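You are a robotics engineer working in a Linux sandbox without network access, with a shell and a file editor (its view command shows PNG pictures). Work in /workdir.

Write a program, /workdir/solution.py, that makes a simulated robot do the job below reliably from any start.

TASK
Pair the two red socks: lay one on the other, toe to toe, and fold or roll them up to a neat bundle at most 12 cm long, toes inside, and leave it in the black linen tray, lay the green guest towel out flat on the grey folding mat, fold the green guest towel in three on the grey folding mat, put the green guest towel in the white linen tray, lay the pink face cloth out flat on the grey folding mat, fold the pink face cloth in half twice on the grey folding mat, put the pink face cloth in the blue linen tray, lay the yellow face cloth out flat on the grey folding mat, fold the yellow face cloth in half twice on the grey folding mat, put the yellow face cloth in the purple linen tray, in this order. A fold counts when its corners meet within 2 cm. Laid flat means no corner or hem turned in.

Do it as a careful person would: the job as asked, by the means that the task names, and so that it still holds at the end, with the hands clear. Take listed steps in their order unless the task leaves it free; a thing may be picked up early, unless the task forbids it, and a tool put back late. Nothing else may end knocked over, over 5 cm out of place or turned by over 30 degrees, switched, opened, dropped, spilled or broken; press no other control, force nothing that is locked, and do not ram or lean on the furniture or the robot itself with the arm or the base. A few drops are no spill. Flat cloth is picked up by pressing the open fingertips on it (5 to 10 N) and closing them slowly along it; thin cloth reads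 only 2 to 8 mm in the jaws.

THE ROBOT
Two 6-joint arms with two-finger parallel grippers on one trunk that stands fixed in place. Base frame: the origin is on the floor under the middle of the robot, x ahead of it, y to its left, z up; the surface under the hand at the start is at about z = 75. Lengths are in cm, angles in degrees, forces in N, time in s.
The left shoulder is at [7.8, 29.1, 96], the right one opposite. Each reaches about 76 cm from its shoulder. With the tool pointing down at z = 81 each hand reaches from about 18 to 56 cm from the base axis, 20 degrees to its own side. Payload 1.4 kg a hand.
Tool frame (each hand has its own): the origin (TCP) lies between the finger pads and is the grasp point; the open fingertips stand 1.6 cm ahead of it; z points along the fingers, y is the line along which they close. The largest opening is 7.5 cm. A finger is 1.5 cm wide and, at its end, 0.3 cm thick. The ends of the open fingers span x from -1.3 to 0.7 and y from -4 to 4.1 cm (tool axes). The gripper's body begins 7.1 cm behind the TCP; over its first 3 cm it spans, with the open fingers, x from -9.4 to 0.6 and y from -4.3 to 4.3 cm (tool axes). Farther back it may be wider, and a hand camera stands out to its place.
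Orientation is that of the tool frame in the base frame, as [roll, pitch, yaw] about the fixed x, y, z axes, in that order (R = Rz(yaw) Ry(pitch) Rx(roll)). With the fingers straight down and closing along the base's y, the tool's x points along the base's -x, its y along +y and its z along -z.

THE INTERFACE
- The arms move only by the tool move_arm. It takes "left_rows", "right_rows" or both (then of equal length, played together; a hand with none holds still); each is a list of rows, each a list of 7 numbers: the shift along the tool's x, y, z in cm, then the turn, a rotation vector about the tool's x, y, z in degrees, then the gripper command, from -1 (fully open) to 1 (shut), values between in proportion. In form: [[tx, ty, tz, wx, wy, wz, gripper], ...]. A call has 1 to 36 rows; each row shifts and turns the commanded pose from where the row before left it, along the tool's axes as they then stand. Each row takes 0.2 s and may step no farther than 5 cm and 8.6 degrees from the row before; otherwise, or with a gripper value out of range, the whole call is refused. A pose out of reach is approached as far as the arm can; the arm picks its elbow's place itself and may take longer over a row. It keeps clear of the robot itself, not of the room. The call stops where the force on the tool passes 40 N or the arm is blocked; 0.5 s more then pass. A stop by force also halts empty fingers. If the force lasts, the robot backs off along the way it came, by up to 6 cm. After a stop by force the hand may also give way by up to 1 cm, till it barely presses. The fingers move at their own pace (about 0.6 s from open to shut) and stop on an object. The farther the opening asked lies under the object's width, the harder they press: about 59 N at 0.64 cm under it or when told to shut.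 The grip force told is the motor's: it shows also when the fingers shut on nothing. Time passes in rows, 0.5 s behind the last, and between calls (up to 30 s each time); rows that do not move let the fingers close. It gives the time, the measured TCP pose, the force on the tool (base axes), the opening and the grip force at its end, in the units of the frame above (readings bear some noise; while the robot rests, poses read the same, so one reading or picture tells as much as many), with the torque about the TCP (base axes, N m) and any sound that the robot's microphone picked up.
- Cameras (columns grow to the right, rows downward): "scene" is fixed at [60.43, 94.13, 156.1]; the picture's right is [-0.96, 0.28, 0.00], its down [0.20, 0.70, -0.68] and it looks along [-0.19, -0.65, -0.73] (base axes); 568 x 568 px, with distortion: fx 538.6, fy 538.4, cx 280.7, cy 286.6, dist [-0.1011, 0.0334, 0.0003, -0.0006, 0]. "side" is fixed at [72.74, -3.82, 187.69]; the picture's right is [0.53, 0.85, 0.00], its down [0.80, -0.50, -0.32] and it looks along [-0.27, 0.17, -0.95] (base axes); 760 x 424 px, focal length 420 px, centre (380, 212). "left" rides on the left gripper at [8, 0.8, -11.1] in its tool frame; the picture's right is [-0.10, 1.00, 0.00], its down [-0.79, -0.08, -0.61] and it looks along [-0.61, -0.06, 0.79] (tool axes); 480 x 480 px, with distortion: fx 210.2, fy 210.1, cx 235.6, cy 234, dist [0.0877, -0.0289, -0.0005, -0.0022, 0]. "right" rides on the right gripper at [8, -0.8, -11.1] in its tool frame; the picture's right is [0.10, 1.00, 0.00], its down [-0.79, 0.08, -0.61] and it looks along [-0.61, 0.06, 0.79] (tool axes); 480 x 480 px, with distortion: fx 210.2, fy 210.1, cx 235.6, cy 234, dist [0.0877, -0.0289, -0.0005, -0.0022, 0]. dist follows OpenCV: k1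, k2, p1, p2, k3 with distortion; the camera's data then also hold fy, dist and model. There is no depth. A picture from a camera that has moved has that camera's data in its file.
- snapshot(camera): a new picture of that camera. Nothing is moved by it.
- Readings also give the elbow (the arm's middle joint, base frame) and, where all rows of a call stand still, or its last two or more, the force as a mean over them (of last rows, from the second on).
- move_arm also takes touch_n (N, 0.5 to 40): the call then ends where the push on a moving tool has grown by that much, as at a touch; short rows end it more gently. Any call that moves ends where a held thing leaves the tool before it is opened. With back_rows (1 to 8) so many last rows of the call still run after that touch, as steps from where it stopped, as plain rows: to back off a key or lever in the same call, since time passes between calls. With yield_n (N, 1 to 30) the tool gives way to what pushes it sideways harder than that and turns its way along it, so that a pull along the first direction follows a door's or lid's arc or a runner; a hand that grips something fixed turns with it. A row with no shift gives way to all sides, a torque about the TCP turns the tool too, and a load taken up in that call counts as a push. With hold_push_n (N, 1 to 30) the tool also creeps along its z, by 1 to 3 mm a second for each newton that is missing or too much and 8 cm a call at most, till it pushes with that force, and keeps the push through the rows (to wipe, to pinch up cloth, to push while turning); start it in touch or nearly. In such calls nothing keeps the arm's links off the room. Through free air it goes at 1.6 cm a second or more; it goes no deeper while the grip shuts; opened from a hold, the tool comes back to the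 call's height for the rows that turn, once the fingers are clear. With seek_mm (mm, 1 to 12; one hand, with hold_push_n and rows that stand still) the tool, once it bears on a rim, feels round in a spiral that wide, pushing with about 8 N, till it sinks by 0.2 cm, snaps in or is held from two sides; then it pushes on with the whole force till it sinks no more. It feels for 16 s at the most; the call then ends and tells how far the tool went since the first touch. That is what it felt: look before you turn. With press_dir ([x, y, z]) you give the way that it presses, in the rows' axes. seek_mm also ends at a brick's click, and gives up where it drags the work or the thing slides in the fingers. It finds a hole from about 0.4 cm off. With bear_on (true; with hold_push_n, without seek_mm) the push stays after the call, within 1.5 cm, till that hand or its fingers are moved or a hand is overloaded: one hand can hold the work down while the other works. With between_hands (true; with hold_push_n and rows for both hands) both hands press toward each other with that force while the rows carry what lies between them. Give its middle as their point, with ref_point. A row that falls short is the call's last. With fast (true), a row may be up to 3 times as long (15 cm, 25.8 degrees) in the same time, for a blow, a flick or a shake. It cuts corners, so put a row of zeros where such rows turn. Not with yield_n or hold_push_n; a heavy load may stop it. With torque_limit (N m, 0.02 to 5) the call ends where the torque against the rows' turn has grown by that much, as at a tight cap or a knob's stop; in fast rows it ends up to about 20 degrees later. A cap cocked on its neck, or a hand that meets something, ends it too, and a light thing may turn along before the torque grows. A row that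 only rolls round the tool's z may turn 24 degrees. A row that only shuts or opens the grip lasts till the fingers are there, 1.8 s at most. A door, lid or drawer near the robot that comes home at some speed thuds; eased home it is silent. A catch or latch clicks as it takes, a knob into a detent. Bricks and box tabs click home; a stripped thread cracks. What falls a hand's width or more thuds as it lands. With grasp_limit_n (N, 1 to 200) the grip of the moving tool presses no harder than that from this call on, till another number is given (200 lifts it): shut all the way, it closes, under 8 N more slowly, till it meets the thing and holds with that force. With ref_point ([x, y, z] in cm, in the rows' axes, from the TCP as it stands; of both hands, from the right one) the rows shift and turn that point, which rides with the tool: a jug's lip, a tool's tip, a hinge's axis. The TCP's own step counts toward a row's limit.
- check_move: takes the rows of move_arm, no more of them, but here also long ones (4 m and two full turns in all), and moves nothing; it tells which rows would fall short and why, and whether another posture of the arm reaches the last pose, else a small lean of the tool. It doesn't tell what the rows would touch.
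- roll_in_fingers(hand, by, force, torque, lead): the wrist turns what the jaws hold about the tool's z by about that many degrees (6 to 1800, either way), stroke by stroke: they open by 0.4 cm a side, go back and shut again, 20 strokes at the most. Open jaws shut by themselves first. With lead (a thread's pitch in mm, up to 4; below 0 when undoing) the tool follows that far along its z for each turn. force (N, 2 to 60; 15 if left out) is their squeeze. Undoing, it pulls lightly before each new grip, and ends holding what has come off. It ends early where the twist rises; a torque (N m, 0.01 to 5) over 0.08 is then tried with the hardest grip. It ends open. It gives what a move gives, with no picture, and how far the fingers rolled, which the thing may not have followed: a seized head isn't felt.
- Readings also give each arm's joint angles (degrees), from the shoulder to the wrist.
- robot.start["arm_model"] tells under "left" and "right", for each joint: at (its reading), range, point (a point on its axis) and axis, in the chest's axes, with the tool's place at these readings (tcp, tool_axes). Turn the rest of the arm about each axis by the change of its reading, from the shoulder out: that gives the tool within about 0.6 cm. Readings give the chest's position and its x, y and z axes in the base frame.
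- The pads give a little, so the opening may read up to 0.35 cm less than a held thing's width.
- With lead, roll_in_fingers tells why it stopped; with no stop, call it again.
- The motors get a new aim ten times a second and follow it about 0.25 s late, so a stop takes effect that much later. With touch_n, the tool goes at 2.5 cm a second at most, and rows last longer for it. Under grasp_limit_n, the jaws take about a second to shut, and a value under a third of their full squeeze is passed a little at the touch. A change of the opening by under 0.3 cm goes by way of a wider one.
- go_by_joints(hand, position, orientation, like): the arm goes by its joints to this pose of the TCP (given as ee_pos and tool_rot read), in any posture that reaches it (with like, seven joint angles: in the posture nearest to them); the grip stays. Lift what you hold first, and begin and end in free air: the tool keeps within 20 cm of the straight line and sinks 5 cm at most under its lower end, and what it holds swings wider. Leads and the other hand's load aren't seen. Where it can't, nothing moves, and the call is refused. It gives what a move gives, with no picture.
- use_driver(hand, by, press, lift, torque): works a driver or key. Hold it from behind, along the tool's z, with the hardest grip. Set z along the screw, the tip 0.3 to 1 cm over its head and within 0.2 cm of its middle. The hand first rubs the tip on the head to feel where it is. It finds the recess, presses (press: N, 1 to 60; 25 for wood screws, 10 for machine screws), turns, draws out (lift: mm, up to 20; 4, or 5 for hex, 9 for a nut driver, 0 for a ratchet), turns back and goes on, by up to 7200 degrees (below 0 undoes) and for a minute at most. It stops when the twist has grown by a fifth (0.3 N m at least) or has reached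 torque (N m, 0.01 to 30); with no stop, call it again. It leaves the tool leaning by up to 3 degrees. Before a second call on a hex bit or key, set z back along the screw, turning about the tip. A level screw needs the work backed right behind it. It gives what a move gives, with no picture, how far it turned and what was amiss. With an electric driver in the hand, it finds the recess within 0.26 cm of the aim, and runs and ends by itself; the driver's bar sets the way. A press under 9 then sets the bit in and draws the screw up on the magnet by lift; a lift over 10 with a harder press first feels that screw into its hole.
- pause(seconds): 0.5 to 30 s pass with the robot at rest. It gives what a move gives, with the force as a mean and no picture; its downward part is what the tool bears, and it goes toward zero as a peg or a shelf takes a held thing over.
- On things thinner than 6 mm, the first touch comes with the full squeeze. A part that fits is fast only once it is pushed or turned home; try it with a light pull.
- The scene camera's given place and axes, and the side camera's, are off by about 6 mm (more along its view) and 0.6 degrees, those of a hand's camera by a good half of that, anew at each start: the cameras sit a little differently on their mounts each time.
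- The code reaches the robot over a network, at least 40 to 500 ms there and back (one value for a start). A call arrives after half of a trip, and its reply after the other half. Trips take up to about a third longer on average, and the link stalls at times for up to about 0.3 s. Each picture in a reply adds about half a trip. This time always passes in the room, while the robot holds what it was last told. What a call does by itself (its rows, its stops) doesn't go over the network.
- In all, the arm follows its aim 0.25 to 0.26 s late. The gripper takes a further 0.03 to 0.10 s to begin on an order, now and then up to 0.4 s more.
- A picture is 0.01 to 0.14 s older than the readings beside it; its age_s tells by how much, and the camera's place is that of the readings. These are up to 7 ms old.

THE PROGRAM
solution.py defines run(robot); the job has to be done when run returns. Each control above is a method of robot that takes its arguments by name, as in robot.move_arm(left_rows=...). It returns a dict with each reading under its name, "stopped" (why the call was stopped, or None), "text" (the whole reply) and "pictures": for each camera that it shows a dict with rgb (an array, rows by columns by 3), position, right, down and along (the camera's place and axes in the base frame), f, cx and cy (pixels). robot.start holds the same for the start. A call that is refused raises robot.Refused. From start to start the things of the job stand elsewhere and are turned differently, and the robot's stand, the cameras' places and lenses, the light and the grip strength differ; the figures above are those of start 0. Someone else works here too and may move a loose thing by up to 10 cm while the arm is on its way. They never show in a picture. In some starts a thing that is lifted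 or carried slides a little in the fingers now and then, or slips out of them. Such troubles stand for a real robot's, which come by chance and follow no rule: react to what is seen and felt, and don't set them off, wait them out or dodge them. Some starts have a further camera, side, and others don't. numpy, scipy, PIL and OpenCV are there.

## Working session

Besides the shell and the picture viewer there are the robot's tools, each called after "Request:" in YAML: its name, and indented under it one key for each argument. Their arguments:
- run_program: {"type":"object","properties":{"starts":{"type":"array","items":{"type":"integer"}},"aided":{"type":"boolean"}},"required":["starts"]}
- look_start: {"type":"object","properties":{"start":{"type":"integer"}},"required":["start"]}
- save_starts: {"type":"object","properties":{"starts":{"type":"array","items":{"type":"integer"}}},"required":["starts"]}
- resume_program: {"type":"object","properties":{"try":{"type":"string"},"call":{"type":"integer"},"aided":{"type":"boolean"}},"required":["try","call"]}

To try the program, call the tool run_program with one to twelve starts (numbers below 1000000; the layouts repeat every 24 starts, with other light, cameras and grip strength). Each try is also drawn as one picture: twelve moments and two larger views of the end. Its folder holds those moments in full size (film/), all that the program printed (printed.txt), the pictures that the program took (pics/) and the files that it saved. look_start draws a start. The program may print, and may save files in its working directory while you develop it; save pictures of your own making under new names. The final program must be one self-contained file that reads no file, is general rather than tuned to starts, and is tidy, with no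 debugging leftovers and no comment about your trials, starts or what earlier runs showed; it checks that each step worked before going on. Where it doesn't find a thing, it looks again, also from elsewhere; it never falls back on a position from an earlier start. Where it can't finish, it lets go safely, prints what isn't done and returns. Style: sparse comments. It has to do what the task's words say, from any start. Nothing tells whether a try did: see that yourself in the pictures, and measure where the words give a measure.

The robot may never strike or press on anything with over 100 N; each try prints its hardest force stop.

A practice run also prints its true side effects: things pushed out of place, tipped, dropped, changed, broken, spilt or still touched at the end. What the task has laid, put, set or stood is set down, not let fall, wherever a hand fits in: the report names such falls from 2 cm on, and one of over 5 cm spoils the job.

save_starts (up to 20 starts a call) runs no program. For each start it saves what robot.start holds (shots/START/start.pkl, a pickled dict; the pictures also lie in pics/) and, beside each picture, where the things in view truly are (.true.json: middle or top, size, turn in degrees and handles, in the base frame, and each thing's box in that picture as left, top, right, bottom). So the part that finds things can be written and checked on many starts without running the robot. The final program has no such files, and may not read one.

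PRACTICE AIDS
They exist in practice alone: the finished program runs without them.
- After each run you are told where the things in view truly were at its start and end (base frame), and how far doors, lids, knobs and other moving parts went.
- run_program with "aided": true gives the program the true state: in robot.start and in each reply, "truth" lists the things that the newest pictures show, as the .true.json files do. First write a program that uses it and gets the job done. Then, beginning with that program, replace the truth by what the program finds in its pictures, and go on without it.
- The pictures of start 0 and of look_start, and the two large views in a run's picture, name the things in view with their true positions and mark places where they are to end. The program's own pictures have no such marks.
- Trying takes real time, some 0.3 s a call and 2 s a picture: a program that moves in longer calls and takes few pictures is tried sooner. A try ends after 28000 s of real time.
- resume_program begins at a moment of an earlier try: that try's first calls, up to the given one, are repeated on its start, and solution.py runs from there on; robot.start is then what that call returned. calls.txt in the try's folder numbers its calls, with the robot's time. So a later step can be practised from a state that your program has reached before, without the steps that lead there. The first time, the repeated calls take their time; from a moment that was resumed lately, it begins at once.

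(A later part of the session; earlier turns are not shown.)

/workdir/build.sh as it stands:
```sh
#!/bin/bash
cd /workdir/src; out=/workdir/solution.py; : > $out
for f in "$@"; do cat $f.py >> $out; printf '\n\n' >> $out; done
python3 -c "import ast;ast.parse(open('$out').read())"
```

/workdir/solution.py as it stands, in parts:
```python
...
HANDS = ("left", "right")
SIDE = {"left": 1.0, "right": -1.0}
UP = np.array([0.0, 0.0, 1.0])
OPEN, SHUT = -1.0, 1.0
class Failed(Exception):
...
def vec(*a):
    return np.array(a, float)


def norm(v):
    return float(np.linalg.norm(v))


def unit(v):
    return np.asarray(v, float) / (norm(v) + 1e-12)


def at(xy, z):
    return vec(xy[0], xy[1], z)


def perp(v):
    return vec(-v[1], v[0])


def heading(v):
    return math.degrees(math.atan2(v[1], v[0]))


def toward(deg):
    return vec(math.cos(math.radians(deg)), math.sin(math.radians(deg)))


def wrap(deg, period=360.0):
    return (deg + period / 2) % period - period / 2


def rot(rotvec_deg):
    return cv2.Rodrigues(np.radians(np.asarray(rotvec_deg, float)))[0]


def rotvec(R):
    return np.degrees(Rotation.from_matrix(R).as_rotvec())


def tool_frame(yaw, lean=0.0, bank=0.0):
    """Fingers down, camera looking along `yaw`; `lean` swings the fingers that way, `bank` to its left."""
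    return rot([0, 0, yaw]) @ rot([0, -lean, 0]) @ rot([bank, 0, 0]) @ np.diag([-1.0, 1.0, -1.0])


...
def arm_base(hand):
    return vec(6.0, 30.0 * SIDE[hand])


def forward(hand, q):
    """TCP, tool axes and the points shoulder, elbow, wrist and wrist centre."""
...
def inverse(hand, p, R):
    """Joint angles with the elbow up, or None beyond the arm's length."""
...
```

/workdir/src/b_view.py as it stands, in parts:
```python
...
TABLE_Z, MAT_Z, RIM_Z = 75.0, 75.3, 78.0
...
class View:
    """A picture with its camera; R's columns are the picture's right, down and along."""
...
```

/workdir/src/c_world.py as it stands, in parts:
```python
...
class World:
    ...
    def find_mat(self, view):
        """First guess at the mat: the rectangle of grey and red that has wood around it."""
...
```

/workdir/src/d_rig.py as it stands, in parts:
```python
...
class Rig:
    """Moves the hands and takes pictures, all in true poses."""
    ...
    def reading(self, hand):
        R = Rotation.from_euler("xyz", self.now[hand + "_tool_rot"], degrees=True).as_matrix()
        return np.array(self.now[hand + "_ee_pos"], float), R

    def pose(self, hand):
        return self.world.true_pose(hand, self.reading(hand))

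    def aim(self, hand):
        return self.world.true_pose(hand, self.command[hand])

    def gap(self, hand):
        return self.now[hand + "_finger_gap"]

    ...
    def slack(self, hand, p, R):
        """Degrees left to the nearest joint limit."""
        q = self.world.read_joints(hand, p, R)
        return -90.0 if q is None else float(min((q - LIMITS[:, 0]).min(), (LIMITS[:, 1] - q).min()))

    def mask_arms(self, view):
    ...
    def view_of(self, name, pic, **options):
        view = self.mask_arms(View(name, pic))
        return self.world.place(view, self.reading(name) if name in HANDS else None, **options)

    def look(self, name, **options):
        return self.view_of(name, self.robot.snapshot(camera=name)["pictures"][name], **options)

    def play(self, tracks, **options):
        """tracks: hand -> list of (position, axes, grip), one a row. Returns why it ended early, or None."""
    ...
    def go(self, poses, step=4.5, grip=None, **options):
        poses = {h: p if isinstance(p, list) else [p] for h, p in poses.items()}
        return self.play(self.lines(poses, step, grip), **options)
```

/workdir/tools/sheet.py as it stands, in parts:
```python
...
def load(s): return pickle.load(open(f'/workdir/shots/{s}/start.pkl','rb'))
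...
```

View /workdir/view/a.png

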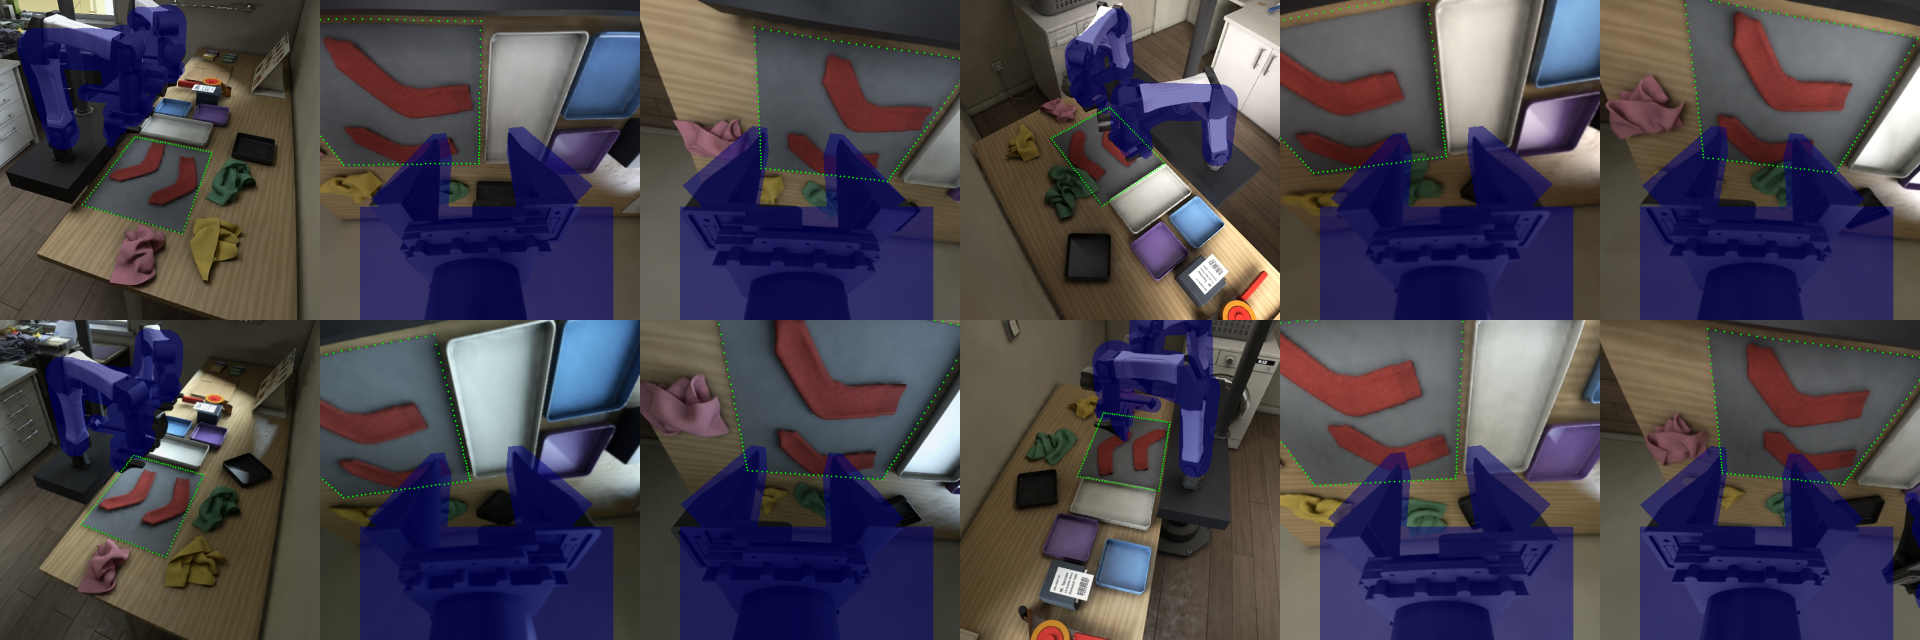

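```bash
cd /workdir
cat > src/dev.py <<'E'
import os, pickle, time, json, traceback
class Tap:
    """dev only: records every call"""
    def __init__(self, robot):
        self.r=robot; self.start=robot.start; self.Refused=robot.Refused; self.t0=time.time(); self.truth=robot.start.get('truth'); self.time=robot.start.get('time_s',0)
        self.f=open('log.pkl','wb'); pickle.dump(('start',{},robot.start,0),self.f); self.out=open('say.txt','w'); self.n=0
        self.no=int(os.getcwd().split('start')[-1].split('_')[0]); self.T={}; self.take(robot.start); self.k=0
    def take(self,r):
        k=0
        for t in r.get('truth',[]):
            n=t['name']
            if n=='red sock': n+=str(k); k+=1
            self.T[n]=t
    def __getattr__(self, name):
        def call(**kw):
            r=getattr(self.r,name)(**kw); self.n+=1
            self.take(r)
            if 'time_s' in r: self.time=r['time_s']
            pickle.dump((name,kw,r,time.time()-self.t0),self.f); self.f.flush()
            if name=='move_arm':
                w=[l for l in r['text'].split('\n') if not l.startswith(('time_s','left_','right_','chest','left joints allow','right joints allow')) and 'changed by as much' not in l]
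                if w: self.say('   !',' | '.join(w)[:220])
            return r
        return call
    def say(self,*a):
        print('[#%d %.0f/%.0f]'%(self.n,self.time,time.time()-self.t0),*[np.round(x,2).tolist() if isinstance(x,(np.ndarray,float)) else x for x in a],file=self.out,flush=True)
    def keep(self,tag,view):
        self.k+=1; os.makedirs('v',exist_ok=True)
        d={k:v for k,v in view.__dict__.items() if k not in('ch','free')}; d['free']=view.free>0.5; d['cast']=self.rig.world.cast.get(view.name); d['mat']=self.rig.world.x[:3].copy(); d['T']=dict(self.T); d['n']=self.n
        pickle.dump(d,open('v/%03d_%s_%s.pkl'%(self.k,tag,view.name),'wb'))
E
cat > src/x_prim.py <<'E'
TIP=vec(0,0,1.6)
def gripv(cm): return 1-2*cm/7.5
def tip_pose(tip,R): return tip-R@TIP,R
def options(rig,h,tip,close,leans=(0,10,20,-10,28,-20,35),need=7):
    for lean in leans:
        c=[(rig.slack(h,*tip_pose(tip,tool_frame(close+s,lean))),s) for s in (90,-90)]
        sl,s=max(c)
        if sl>need: return close+s,lean
    return None
def reach_pose(rig,h,tip,yaw,lean0=0,need=5):
    best=None
    az=heading(tip[:2]-arm_base(h))
    for t in range(0,100,3):
        R=rot(at(-perp(toward(az))*t,0))@tool_frame(yaw,lean0)
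        s=rig.slack(h,*tip_pose(tip,R))
        if s>need: return tip_pose(tip,R)
        if best is None or s>best[0]: best=(s,tip_pose(tip,R))
    return best[1]
def transit(rig,goals,grip=None,fast=True):
    k=2.0 if fast else 1
    tr={};Q={}
    for h,g in goals.items():
        a=inverse(h,*rig.aim(h)); b=inverse(h,*g); Q[h]=(a,b)
    n=1
    for h,(a,b) in Q.items():
        P=[forward(h,a+(b-a)*t)[:2] for t in np.linspace(0,1,11)]
        n=max(n,max(max(norm(v[0]-u[0])/4.5,norm(rotvec(u[1].T@v[1]))/8) for u,v in zip(P,P[1:]))*10/k)
    n=math.ceil(n)
    for h,(a,b) in Q.items():
        z0=min(rig.aim(h)[0][2],goals[h][0][2]); tr[h]=[]
        for t in np.linspace(0,1,n+1)[1:]:
            p,R,_=forward(h,a+(b-a)*t); p[2]=max(p[2],z0+min(3*min(t,1-t)*n,max(0,84-z0)))
            tr[h].append((p,R,rig.grip[h] if grip is None else grip))
    return rig.play(tr,**({'fast':True} if fast else {}))
def tipof(rig,h): p,R=rig.pose(h); return p+R@TIP
def pick(tap,rig,spec,opening=4,push=6,mode='push',hover=3.5,depth=0.4,pics=True):
    """spec: hand->(xy,closing heading)"""
    P={}
    for h,(xy,c) in spec.items():
        o=None
        for dc in (0,15,-15,30,-30,45,-45,60,-60,75,-75,90):
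            o=options(rig,h,at(xy,MAT_Z),c+dc)
            if o: break
        if not o: raise Failed('reach %s %s'%(h,xy))
        P[h]=(xy,tool_frame(*o),o)
    transit(rig,{h:tip_pose(at(v[0],MAT_Z+hover),v[1]) for h,v in P.items()},gripv(opening))
    if pics:
        for h in P: tap.keep('hover',rig.look(h))
    if mode=='push':
        for h,v in P.items():
            rig.go({h:tip_pose(at(v[0],MAT_Z+1.2),v[1])},step=2)
            s=rig.go({h:tip_pose(at(v[0],MAT_Z-1.2),v[1])},step=0.5,touch_n=4)
            tap.say('touch',h,v[2],tipof(rig,h),rig.now[h+'_contact_force'])
        rig.play({h:[(*rig.aim(h),g) for g in (gripv(opening/2),1,1)] for h in P},hold_push_n=push)
    else:
        rig.go({h:[tip_pose(at(v[0],MAT_Z+0.8),v[1]),tip_pose(at(v[0],MAT_Z-depth),v[1]),tip_pose(at(v[0],MAT_Z-depth),v[1])] for h,v in P.items()},step=1.5)
        for h,v in P.items(): tap.say('down',h,v[2],depth,tipof(rig,h),rig.now[h+'_contact_force'])
        rig.play({h:[(*rig.aim(h),1)] for h in P})
    for h in P:
        tap.say('shut',h,tipof(rig,h),rig.now[h+'_contact_force'],rig.gap(h),rig.now[h+'_gripper_force'])
        if mode=='push': rig.command[h]=(at(rig.command[h][0],rig.reading(h)[0][2]),rig.command[h][1])
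        if pics: tap.keep('shut',rig.look(h))
    return {h:v[2] for h,v in P.items()}
def carry(rig,paths,O,step=3.5,grip=None):
    """paths: hand->list of tips; O: hand->(yaw,lean)"""
    return rig.go({h:[reach_pose(rig,h,t,*O[h]) for t in p] for h,p in paths.items()},step=step,grip=grip)
def release(rig,hs,opening=3,up=5):
    rig.play({h:[(*rig.aim(h),gripv(opening))] for h in hs})
    rig.go({h:(rig.aim(h)[0]+UP*up,rig.aim(h)[1]) for h in hs},step=2.5)
def parkpose(h): return vec(20,44*SIDE[h],98),tool_frame(30*SIDE[h],5)
def survey(tap,rig,tag,h='right',other=True):
    m=rig.world.x[:2]; p=at(m+vec(-1,4*SIDE[h]),100); o=[k for k in HANDS if k!=h][0]
    g={h:reach_pose(rig,h,p-UP*1.6,heading(p[:2]-arm_base(h))*0.0),o:parkpose(o)}
    transit(rig,g,OPEN)
    v=rig.look(h); tap.keep(tag,v); tap.keep(tag,rig.look('scene')); return v
def setup(robot):
    tap=Tap(robot); rig=Rig(tap); tap.rig=rig; d=robot.start
    rig.world.find_mat(rig.mask_arms(View('scene',d['pictures']['scene'])))
    for c in ('scene','left','right'): rig.view_of(c,d['pictures'][c],tips=c in HANDS)
    def T(name,key='own_corners'):
        off=at(rig.world.x[:2]-np.array(tap.T['grey folding mat']['top'][:2]),0)
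        return np.array(tap.T[name][key])+off
    return tap,rig,T
E
cat > src/x_e1.py <<'E'
def sock_ends(T,n):
    c=T(n)[:,:2]; neck=T(n,'neck')[:2]; bend=(c[1]+neck)/2; cuff=(c[2]+c[3])/2
    toe=c[0]+vec(1.6,0.0); return toe,bend,cuff
def socks(tap,rig,T,mode,opening,inset,depth):
    ta,ba,ca=sock_ends(T,'red sock1'); tb,bb,cb=sock_ends(T,'red sock0')
    g=lambda e,b:e+unit(b-e)*inset
    O=pick(tap,rig,{'left':(g(ca,ba),heading(ca-ba)),'right':(g(ta,ba),heading(ta-ba))},opening,mode=mode,depth=depth)
    A={'left':g(ca,ba),'right':g(ta,ba)}; B={'left':g(cb,bb),'right':g(tb,bb)}
    carry(rig,{h:[at(A[h],85),at(B[h]+vec(7,0),85)] for h in HANDS},O)
    tap.keep('carry',rig.look('scene')); tap.say('gaps',rig.gap('left'),rig.gap('right'))
    carry(rig,{h:[at(B[h]+vec(4,0),79),at(B[h],76.5)] for h in HANDS},O,step=2)
    release(rig,HANDS); survey(tap,rig,'paired')
    tap.say('paired',T('red sock0'),T('red sock1'))
    tb,bb,cb=sock_ends(T,'red sock0')
    s=g(tb,bb); e=bb+unit(cb-bb)*(norm(s-bb)-1)
    O=pick(tap,rig,{'right':(s,heading(tb-bb))},opening+1,mode=mode,depth=depth)
    O2={'right':(O['right'][0]+wrap(heading(cb-bb)-heading(bb-tb)),0)}
    path=[at(s+(e-s)*t,76.8+math.sin(math.pi*t)*9) for t in np.linspace(0,1,8)[1:]]
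    rig.go({'right':[reach_pose(rig,'right',p,O['right'][0]+(O2['right'][0]-O['right'][0])*t) for p,t in zip(path,np.linspace(0,1,8)[1:])]})
    tap.say('gap',rig.gap('right')); release(rig,['right']); survey(tap,rig,'half')
    tap.say('half',T('red sock0'),T('red sock1'))
    _,_,cb=sock_ends(T,'red sock0'); s=cb+unit(bb-cb)*(inset+1); e=bb+unit(cb-bb)*1.5
    transit(rig,{'right':parkpose('right')})
    O=pick(tap,rig,{'left':(s,heading(cb-bb))},7,mode=mode,depth=depth)
    carry(rig,{'left':[at(s+(e-s)*t,77.5+math.sin(math.pi*t)*6) for t in np.linspace(0,1,7)[1:]]},O)
    tap.say('gap',rig.gap('left')); release(rig,['left'],5); survey(tap,rig,'bundle')
    tap.say('bundle',T('red sock0'),T('red sock1'),tap.T['red sock0']['top_z'],tap.T['red sock1']['top_z'])
def clear(tap,rig,T):
    w=T('linen towel','top')
    for n,dx in (('red sock0',-5),('red sock1',5)):
        t,b,c=sock_ends(T,n)
        O=pick(tap,rig,{'left':(b+unit(c-b)*2,90)},6,mode='pos',pics=False,depth=0.5)
        carry(rig,{'left':[at(b,96),at(w[:2]+vec(dx,0),96),at(w[:2]+vec(dx,0),81)]},O,step=4.5); release(rig,['left'],6)
def lay(tap,rig,h,O,end,direction,length,tag):
    p=tipof(rig,h); d=toward(direction); top=MAT_Z+length+1
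    s=end-d*length*0.9
    carry(rig,{h:[at(p,min(top,95)),at(s,top)]},O,step=4.5); tap.keep(tag+'hang',rig.look('scene')); tap.keep(tag+'hang',rig.look(h)); tap.say('gap',rig.gap(h))
    carry(rig,{h:[at(s+d*length*0.9*t,top+(MAT_Z+1.5-top)*t) for t in (0.25,0.5,0.75,1)]},O); release(rig,[h]); survey(tap,rig,tag)
def cloth(tap,rig,T,name,size,opening,mode):
    m=rig.world.x[:2].copy(); clear(tap,rig,T)
    h='right' if 'green' not in name else 'left'; s=-SIDE[h]
    transit(rig,{k:parkpose(k) for k in HANDS if k!=h})
    c=T(name,'centre')[:2]
    if h=='left': c=c+unit(arm_base(h)-c)*4
    O=pick(tap,rig,{h:(c,heading(c-arm_base(h))+90)},7.5,mode='push',hover=8,pics=False)
    O={h:(0,0)}
    lay(tap,rig,h,O,m+vec(0,-s*14),-90*s,size*1.0,'one')
    C=T(name); c=T(name,'centre'); tap.say('one',C,tap.T[name]['lies_open'])
    k=np.argmax(s*C[:,1]); h='left' if s>0 else 'right'; s=-s
    transit(rig,{k:parkpose(k) for k in HANDS if k!=h})
    O=pick(tap,rig,{h:(C[k,:2]+unit(c[:2]-C[k,:2])*1.2,heading(C[k]-c))},opening,mode=mode)
    lay(tap,rig,h,{h:(0,0)},m+vec(0,-s*18),-90*s,size*1.42,'two')
    C=T(name); c=T(name,'centre'); tap.say('two',C,tap.T[name]['lies_open'])
    a,b=(k,(k+2)%4) if C[k,1]>C[(k+2)%4,1] else ((k+2)%4,k)
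    O=pick(tap,rig,{hh:(C[i,:2]+unit(c[:2]-C[i,:2])*1.2,heading(C[i]-c)) for hh,i in (('left',a),('right',b))},opening,mode=mode)
    w=size*1.414/2-2
    P=lambda x,z:{hh:at(m+vec(x,SIDE[hh]*w),z) for hh in HANDS}
    O={hh:(0,0) for hh in HANDS}
    carry(rig,{hh:[at(tipof(rig,hh),88),P(6,76+size*.8)[hh]] for hh in HANDS},O); tap.keep('diag',rig.look('scene')); tap.say('diag',T(name),rig.gap('left'),rig.gap('right'),tipof(rig,'left'),tipof(rig,'right'))
    carry(rig,{hh:[P(-10,77)[hh]] for hh in HANDS},O,step=3); release(rig,HANDS); survey(tap,rig,'tri')
    tap.say('tri',T(name),tap.T[name]['lies_open'])
def run(robot):
    tap,rig,T=setup(robot)
    try:
        n=tap.no
        S={1:('push',4,1.2,0),6:('pos',4,1.2,0.4),10:('pos',6,2.0,0.7),13:('push',6,2.0,0),14:('pos',3,2.5,0.2),18:('push',3,2.5,0)}
        K={25:('pink face cloth',26,4,'push'),30:('pink face cloth',26,3,'pos'),34:('pink face cloth',26,5,'pos'),37:('green guest towel',32,4,'push'),38:('green guest towel',32,4,'pos'),23:('green guest towel',32,5,'pos')}
        if n in S: socks(tap,rig,T,*S[n])
        else: cloth(tap,rig,T,*K[n])
    except Exception: tap.say(traceback.format_exc())
E
./build.sh a_base b_view c_world d_rig dev x_prim x_e1
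cat > tools/fake.py <<'E'
"""dry run of solution.py against a kinematic stand-in (no physics), to catch crashes"""
import sys,os,json,pickle,numpy as np
from scipy.spatial.transform import Rotation
s=int(sys.argv[1]); G={}
os.makedirs(f'/tmp/dry_start{s}',exist_ok=True); os.chdir(f'/tmp/dry_start{s}')
exec(open('/workdir/solution.py').read(),G)
class Fake:
    class Refused(Exception): pass
    def __init__(self):
        self.start=d=pickle.load(open(f'/workdir/shots/{s}/start.pkl','rb'))
        d['truth']=json.load(open(f'/workdir/shots/{s}/pics/000_scene.true.json'))['things']
        self.P={h:(np.array(d[h+'_ee_pos']),Rotation.from_euler('xyz',d[h+'_tool_rot'],degrees=True).as_matrix()) for h in G['HANDS']}; self.t=0; self.d=dict(d)
    def move_arm(self,**kw):
        r=dict(self.d); r['text']=''; r['pictures']={}
        for h in G['HANDS']:
            p,R=self.P[h]
            for row in kw.get(h+'_rows',[]):
                k=3 if kw.get('fast') else 1
                assert np.linalg.norm(row[:3])<=5*k and np.linalg.norm(row[3:6])<=8.6*k and -1<=row[6]<=1
                p=p+R@row[:3]; R=R@G['rot'](row[3:6]); r[h+'_finger_gap']=max(0.3,(1-row[6])*3.75)
                if G['slack'](h,p,R)<-1: print('slack',h,G['slack'](h,p,R),p.round(0),self.t)
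            self.P[h]=p,R; r[h+'_ee_pos']=p; r[h+'_tool_rot']=Rotation.from_matrix(R).as_euler('xyz',degrees=True)
            q=G['inverse'](h,p,R)
            if q is not None: r[h+'_joint angles']=np.insert(q,2,0)
        self.t+=0.8+0.2*max(len(v) for k,v in kw.items() if k.endswith('_rows') and isinstance(v,list)); r['time_s']=self.t; self.d=r
        return r
    def snapshot(self,camera):
        self.t+=0.4; p=dict(self.start['pictures'][camera]); p['rgb']=p['rgb']*0
        return {'pictures':{camera:p},'text':''}
G['run'](Fake()); print(open('say.txt').read()[-int(sys.argv[2]) if len(sys.argv)>2 else -600:])
E
for s in 1 6 25 37; do python3 tools/fake.py $s 300; done
```

```text
.3 0.0
[#38 46/0]    ! 
[#38 46/0] gap 0.3
[#39 47/0]    ! 
[#40 48/0]    ! 
[#41 50/0]    ! 
[#43 50/1] bundle [[19.45, -14.85, 75.8], [31.95, -3.65, 75.8], [27.75, 13.35, 75.8], [22.35, 11.65, 76.0]] [[35.05, -7.95, 75.8], [48.25, 2.55, 75.8], [45.05, 19.75, 75.8], [39.55, 18.35, 76.0]] 76.5 76.5

 0.3 0.0
[#33 40/0]    ! 
[#33 40/0] gap 0.3
[#34 41/0]    ! 
[#35 42/0]    ! 
[#36 44/0]    ! 
[#38 44/1] bundle [[20.33, -6.31, 75.8], [33.83, 3.69, 75.8], [31.13, 21.09, 75.8], [25.63, 19.79, 76.0]] [[37.63, -8.81, 75.8], [50.03, 2.59, 75.8], [45.63, 19.49, 75.8], [40.23, 17.79, 76.0]] 76.5 76.5

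, in lay
  File "<string>", line 438, in look
  File "<string>", line 434, in view_of
  File "<string>", line 424, in mask_arms
cv2.error: OpenCV(4.12.0) /io/opencv/modules/imgproc/src/drawing.cpp:2404: error: (-215:Assertion failed) points.checkVector(2, CV_32S) >= 0 in function 'fillConvexPoly'



10/0] Traceback (most recent call last):
  File "<string>", line 670, in run
  File "<string>", line 641, in cloth
  File "<string>", line 633, in clear
  File "<string>", line 562, in pick
  File "<string>", line 542, in transit
TypeError: unsupported operand type(s) for -: 'NoneType' and 'float'
```

```bash
cd /workdir; python3 - <<'E'
s=open('tools/fake.py').read()
s=s.replace("p['rgb']=p['rgb']*0\n","""p['rgb']=p['rgb']*0
        if camera in self.P:
            p0=np.array(self.start[camera+'_ee_pos']); R0=Rotation.from_euler('xyz',self.start[camera+'_tool_rot'],degrees=True).as_matrix(); q,R=self.P[camera]; D=R@R0.T
            p['position']=q+D@(p['position']-p0)
            for k in ('right','down','along'): p[k]=D@p[k]
""").replace("r['text']=''","r['text']='time_s'")
open('tools/fake.py','w').write(s)
s=open('src/x_prim.py').read()
s=s.replace("c=[(rig.slack(h,*tip_pose(tip,tool_frame(close+s,lean))),s) for s in (90,-90)]","c=[(min(rig.slack(h,*tip_pose(tip+UP*z,tool_frame(close+s,lean))) for z in (0,8)),s) for s in (90,-90)]")
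open('src/x_prim.py','w').write(s)
E
./build.sh a_base b_view c_world d_rig dev x_prim x_e1; for s in 1 25 37 38; do python3 tools/fake.py $s 400; done
```

```text
, [39.55, 18.35, 76.0]]
[#35 42/0] touch left (11.110064286430799, 0) [25.48, 10.34, 74.1] [0.6, -0.2, 0.5]
[#36 43/0] shut left [25.48, 10.34, 74.1] [0.6, -0.2, 0.5] 0.3 0.0
[#38 46/0] gap 0.3
[#43 50/1] bundle [[19.45, -14.85, 75.8], [31.95, -3.65, 75.8], [27.75, 13.35, 75.8], [22.35, 11.65, 76.0]] [[35.05, -7.95, 75.8], [48.25, 2.55, 75.8], [45.05, 19.75, 75.8], [39.55, 18.35, 76.0]] 76.5 76.5

shut left [35.98, -24.43, 74.1] [-0.1, -0.1, 0.2] 0.3 0.0
[#51 77/1] shut right [35.95, -32.22, 74.1] [0.2, 0.5, -0.2] 0.3 0.0
[#54 83/1] diag [[31.39, -25.29, 76.1], [34.89, -32.79, 75.3], [32.29, -38.19, 80.0], [35.59, -23.29, 76.5]] 0.3 0.3 [39.79, 18.49, 96.8] [39.79, -14.27, 96.8]
[#60 90/1] tri [[31.39, -25.29, 76.1], [34.89, -32.79, 75.3], [32.29, -38.19, 80.0], [35.59, -23.29, 76.5]] 0.26

50 75/1] shut left [61.72, 17.38, 74.1] [0.1, 0.3, 0.0] 0.3 0.0
[#51 75/1] shut right [52.61, 0.19, 74.1] [-0.4, -0.7, -0.4] 0.3 0.1
[#54 79/1] diag [[61.97, 18.55, 75.3], [68.47, 10.15, 75.6], [51.87, -0.75, 75.7], [63.47, 16.05, 80.3]] 0.3 0.3 [40.97, 22.57, 101.6] [40.97, -18.68, 101.6]
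[#60 86/1] tri [[61.97, 18.55, 75.3], [68.47, 10.15, 75.6], [51.87, -0.75, 75.7], [63.47, 16.05, 80.3]] 0.22

[#46 69/0] shut left [63.79, 14.26, 74.9] [0.1, 0.4, 0.1] 0.3 0.1
[#47 69/0] shut right [55.34, -1.42, 74.9] [-1.1, 0.0, -0.4] 0.3 0.1
[#50 73/1] diag [[64.14, 15.41, 75.3], [71.24, 7.91, 75.7], [54.64, -2.39, 75.4], [50.34, 15.01, 75.6]] 0.3 0.3 [40.04, 22.83, 101.6] [40.04, -18.42, 101.6]
[#56 80/1] tri [[64.14, 15.41, 75.3], [71.24, 7.91, 75.7], [54.64, -2.39, 75.4], [50.34, 15.01, 75.6]] 0.32
```

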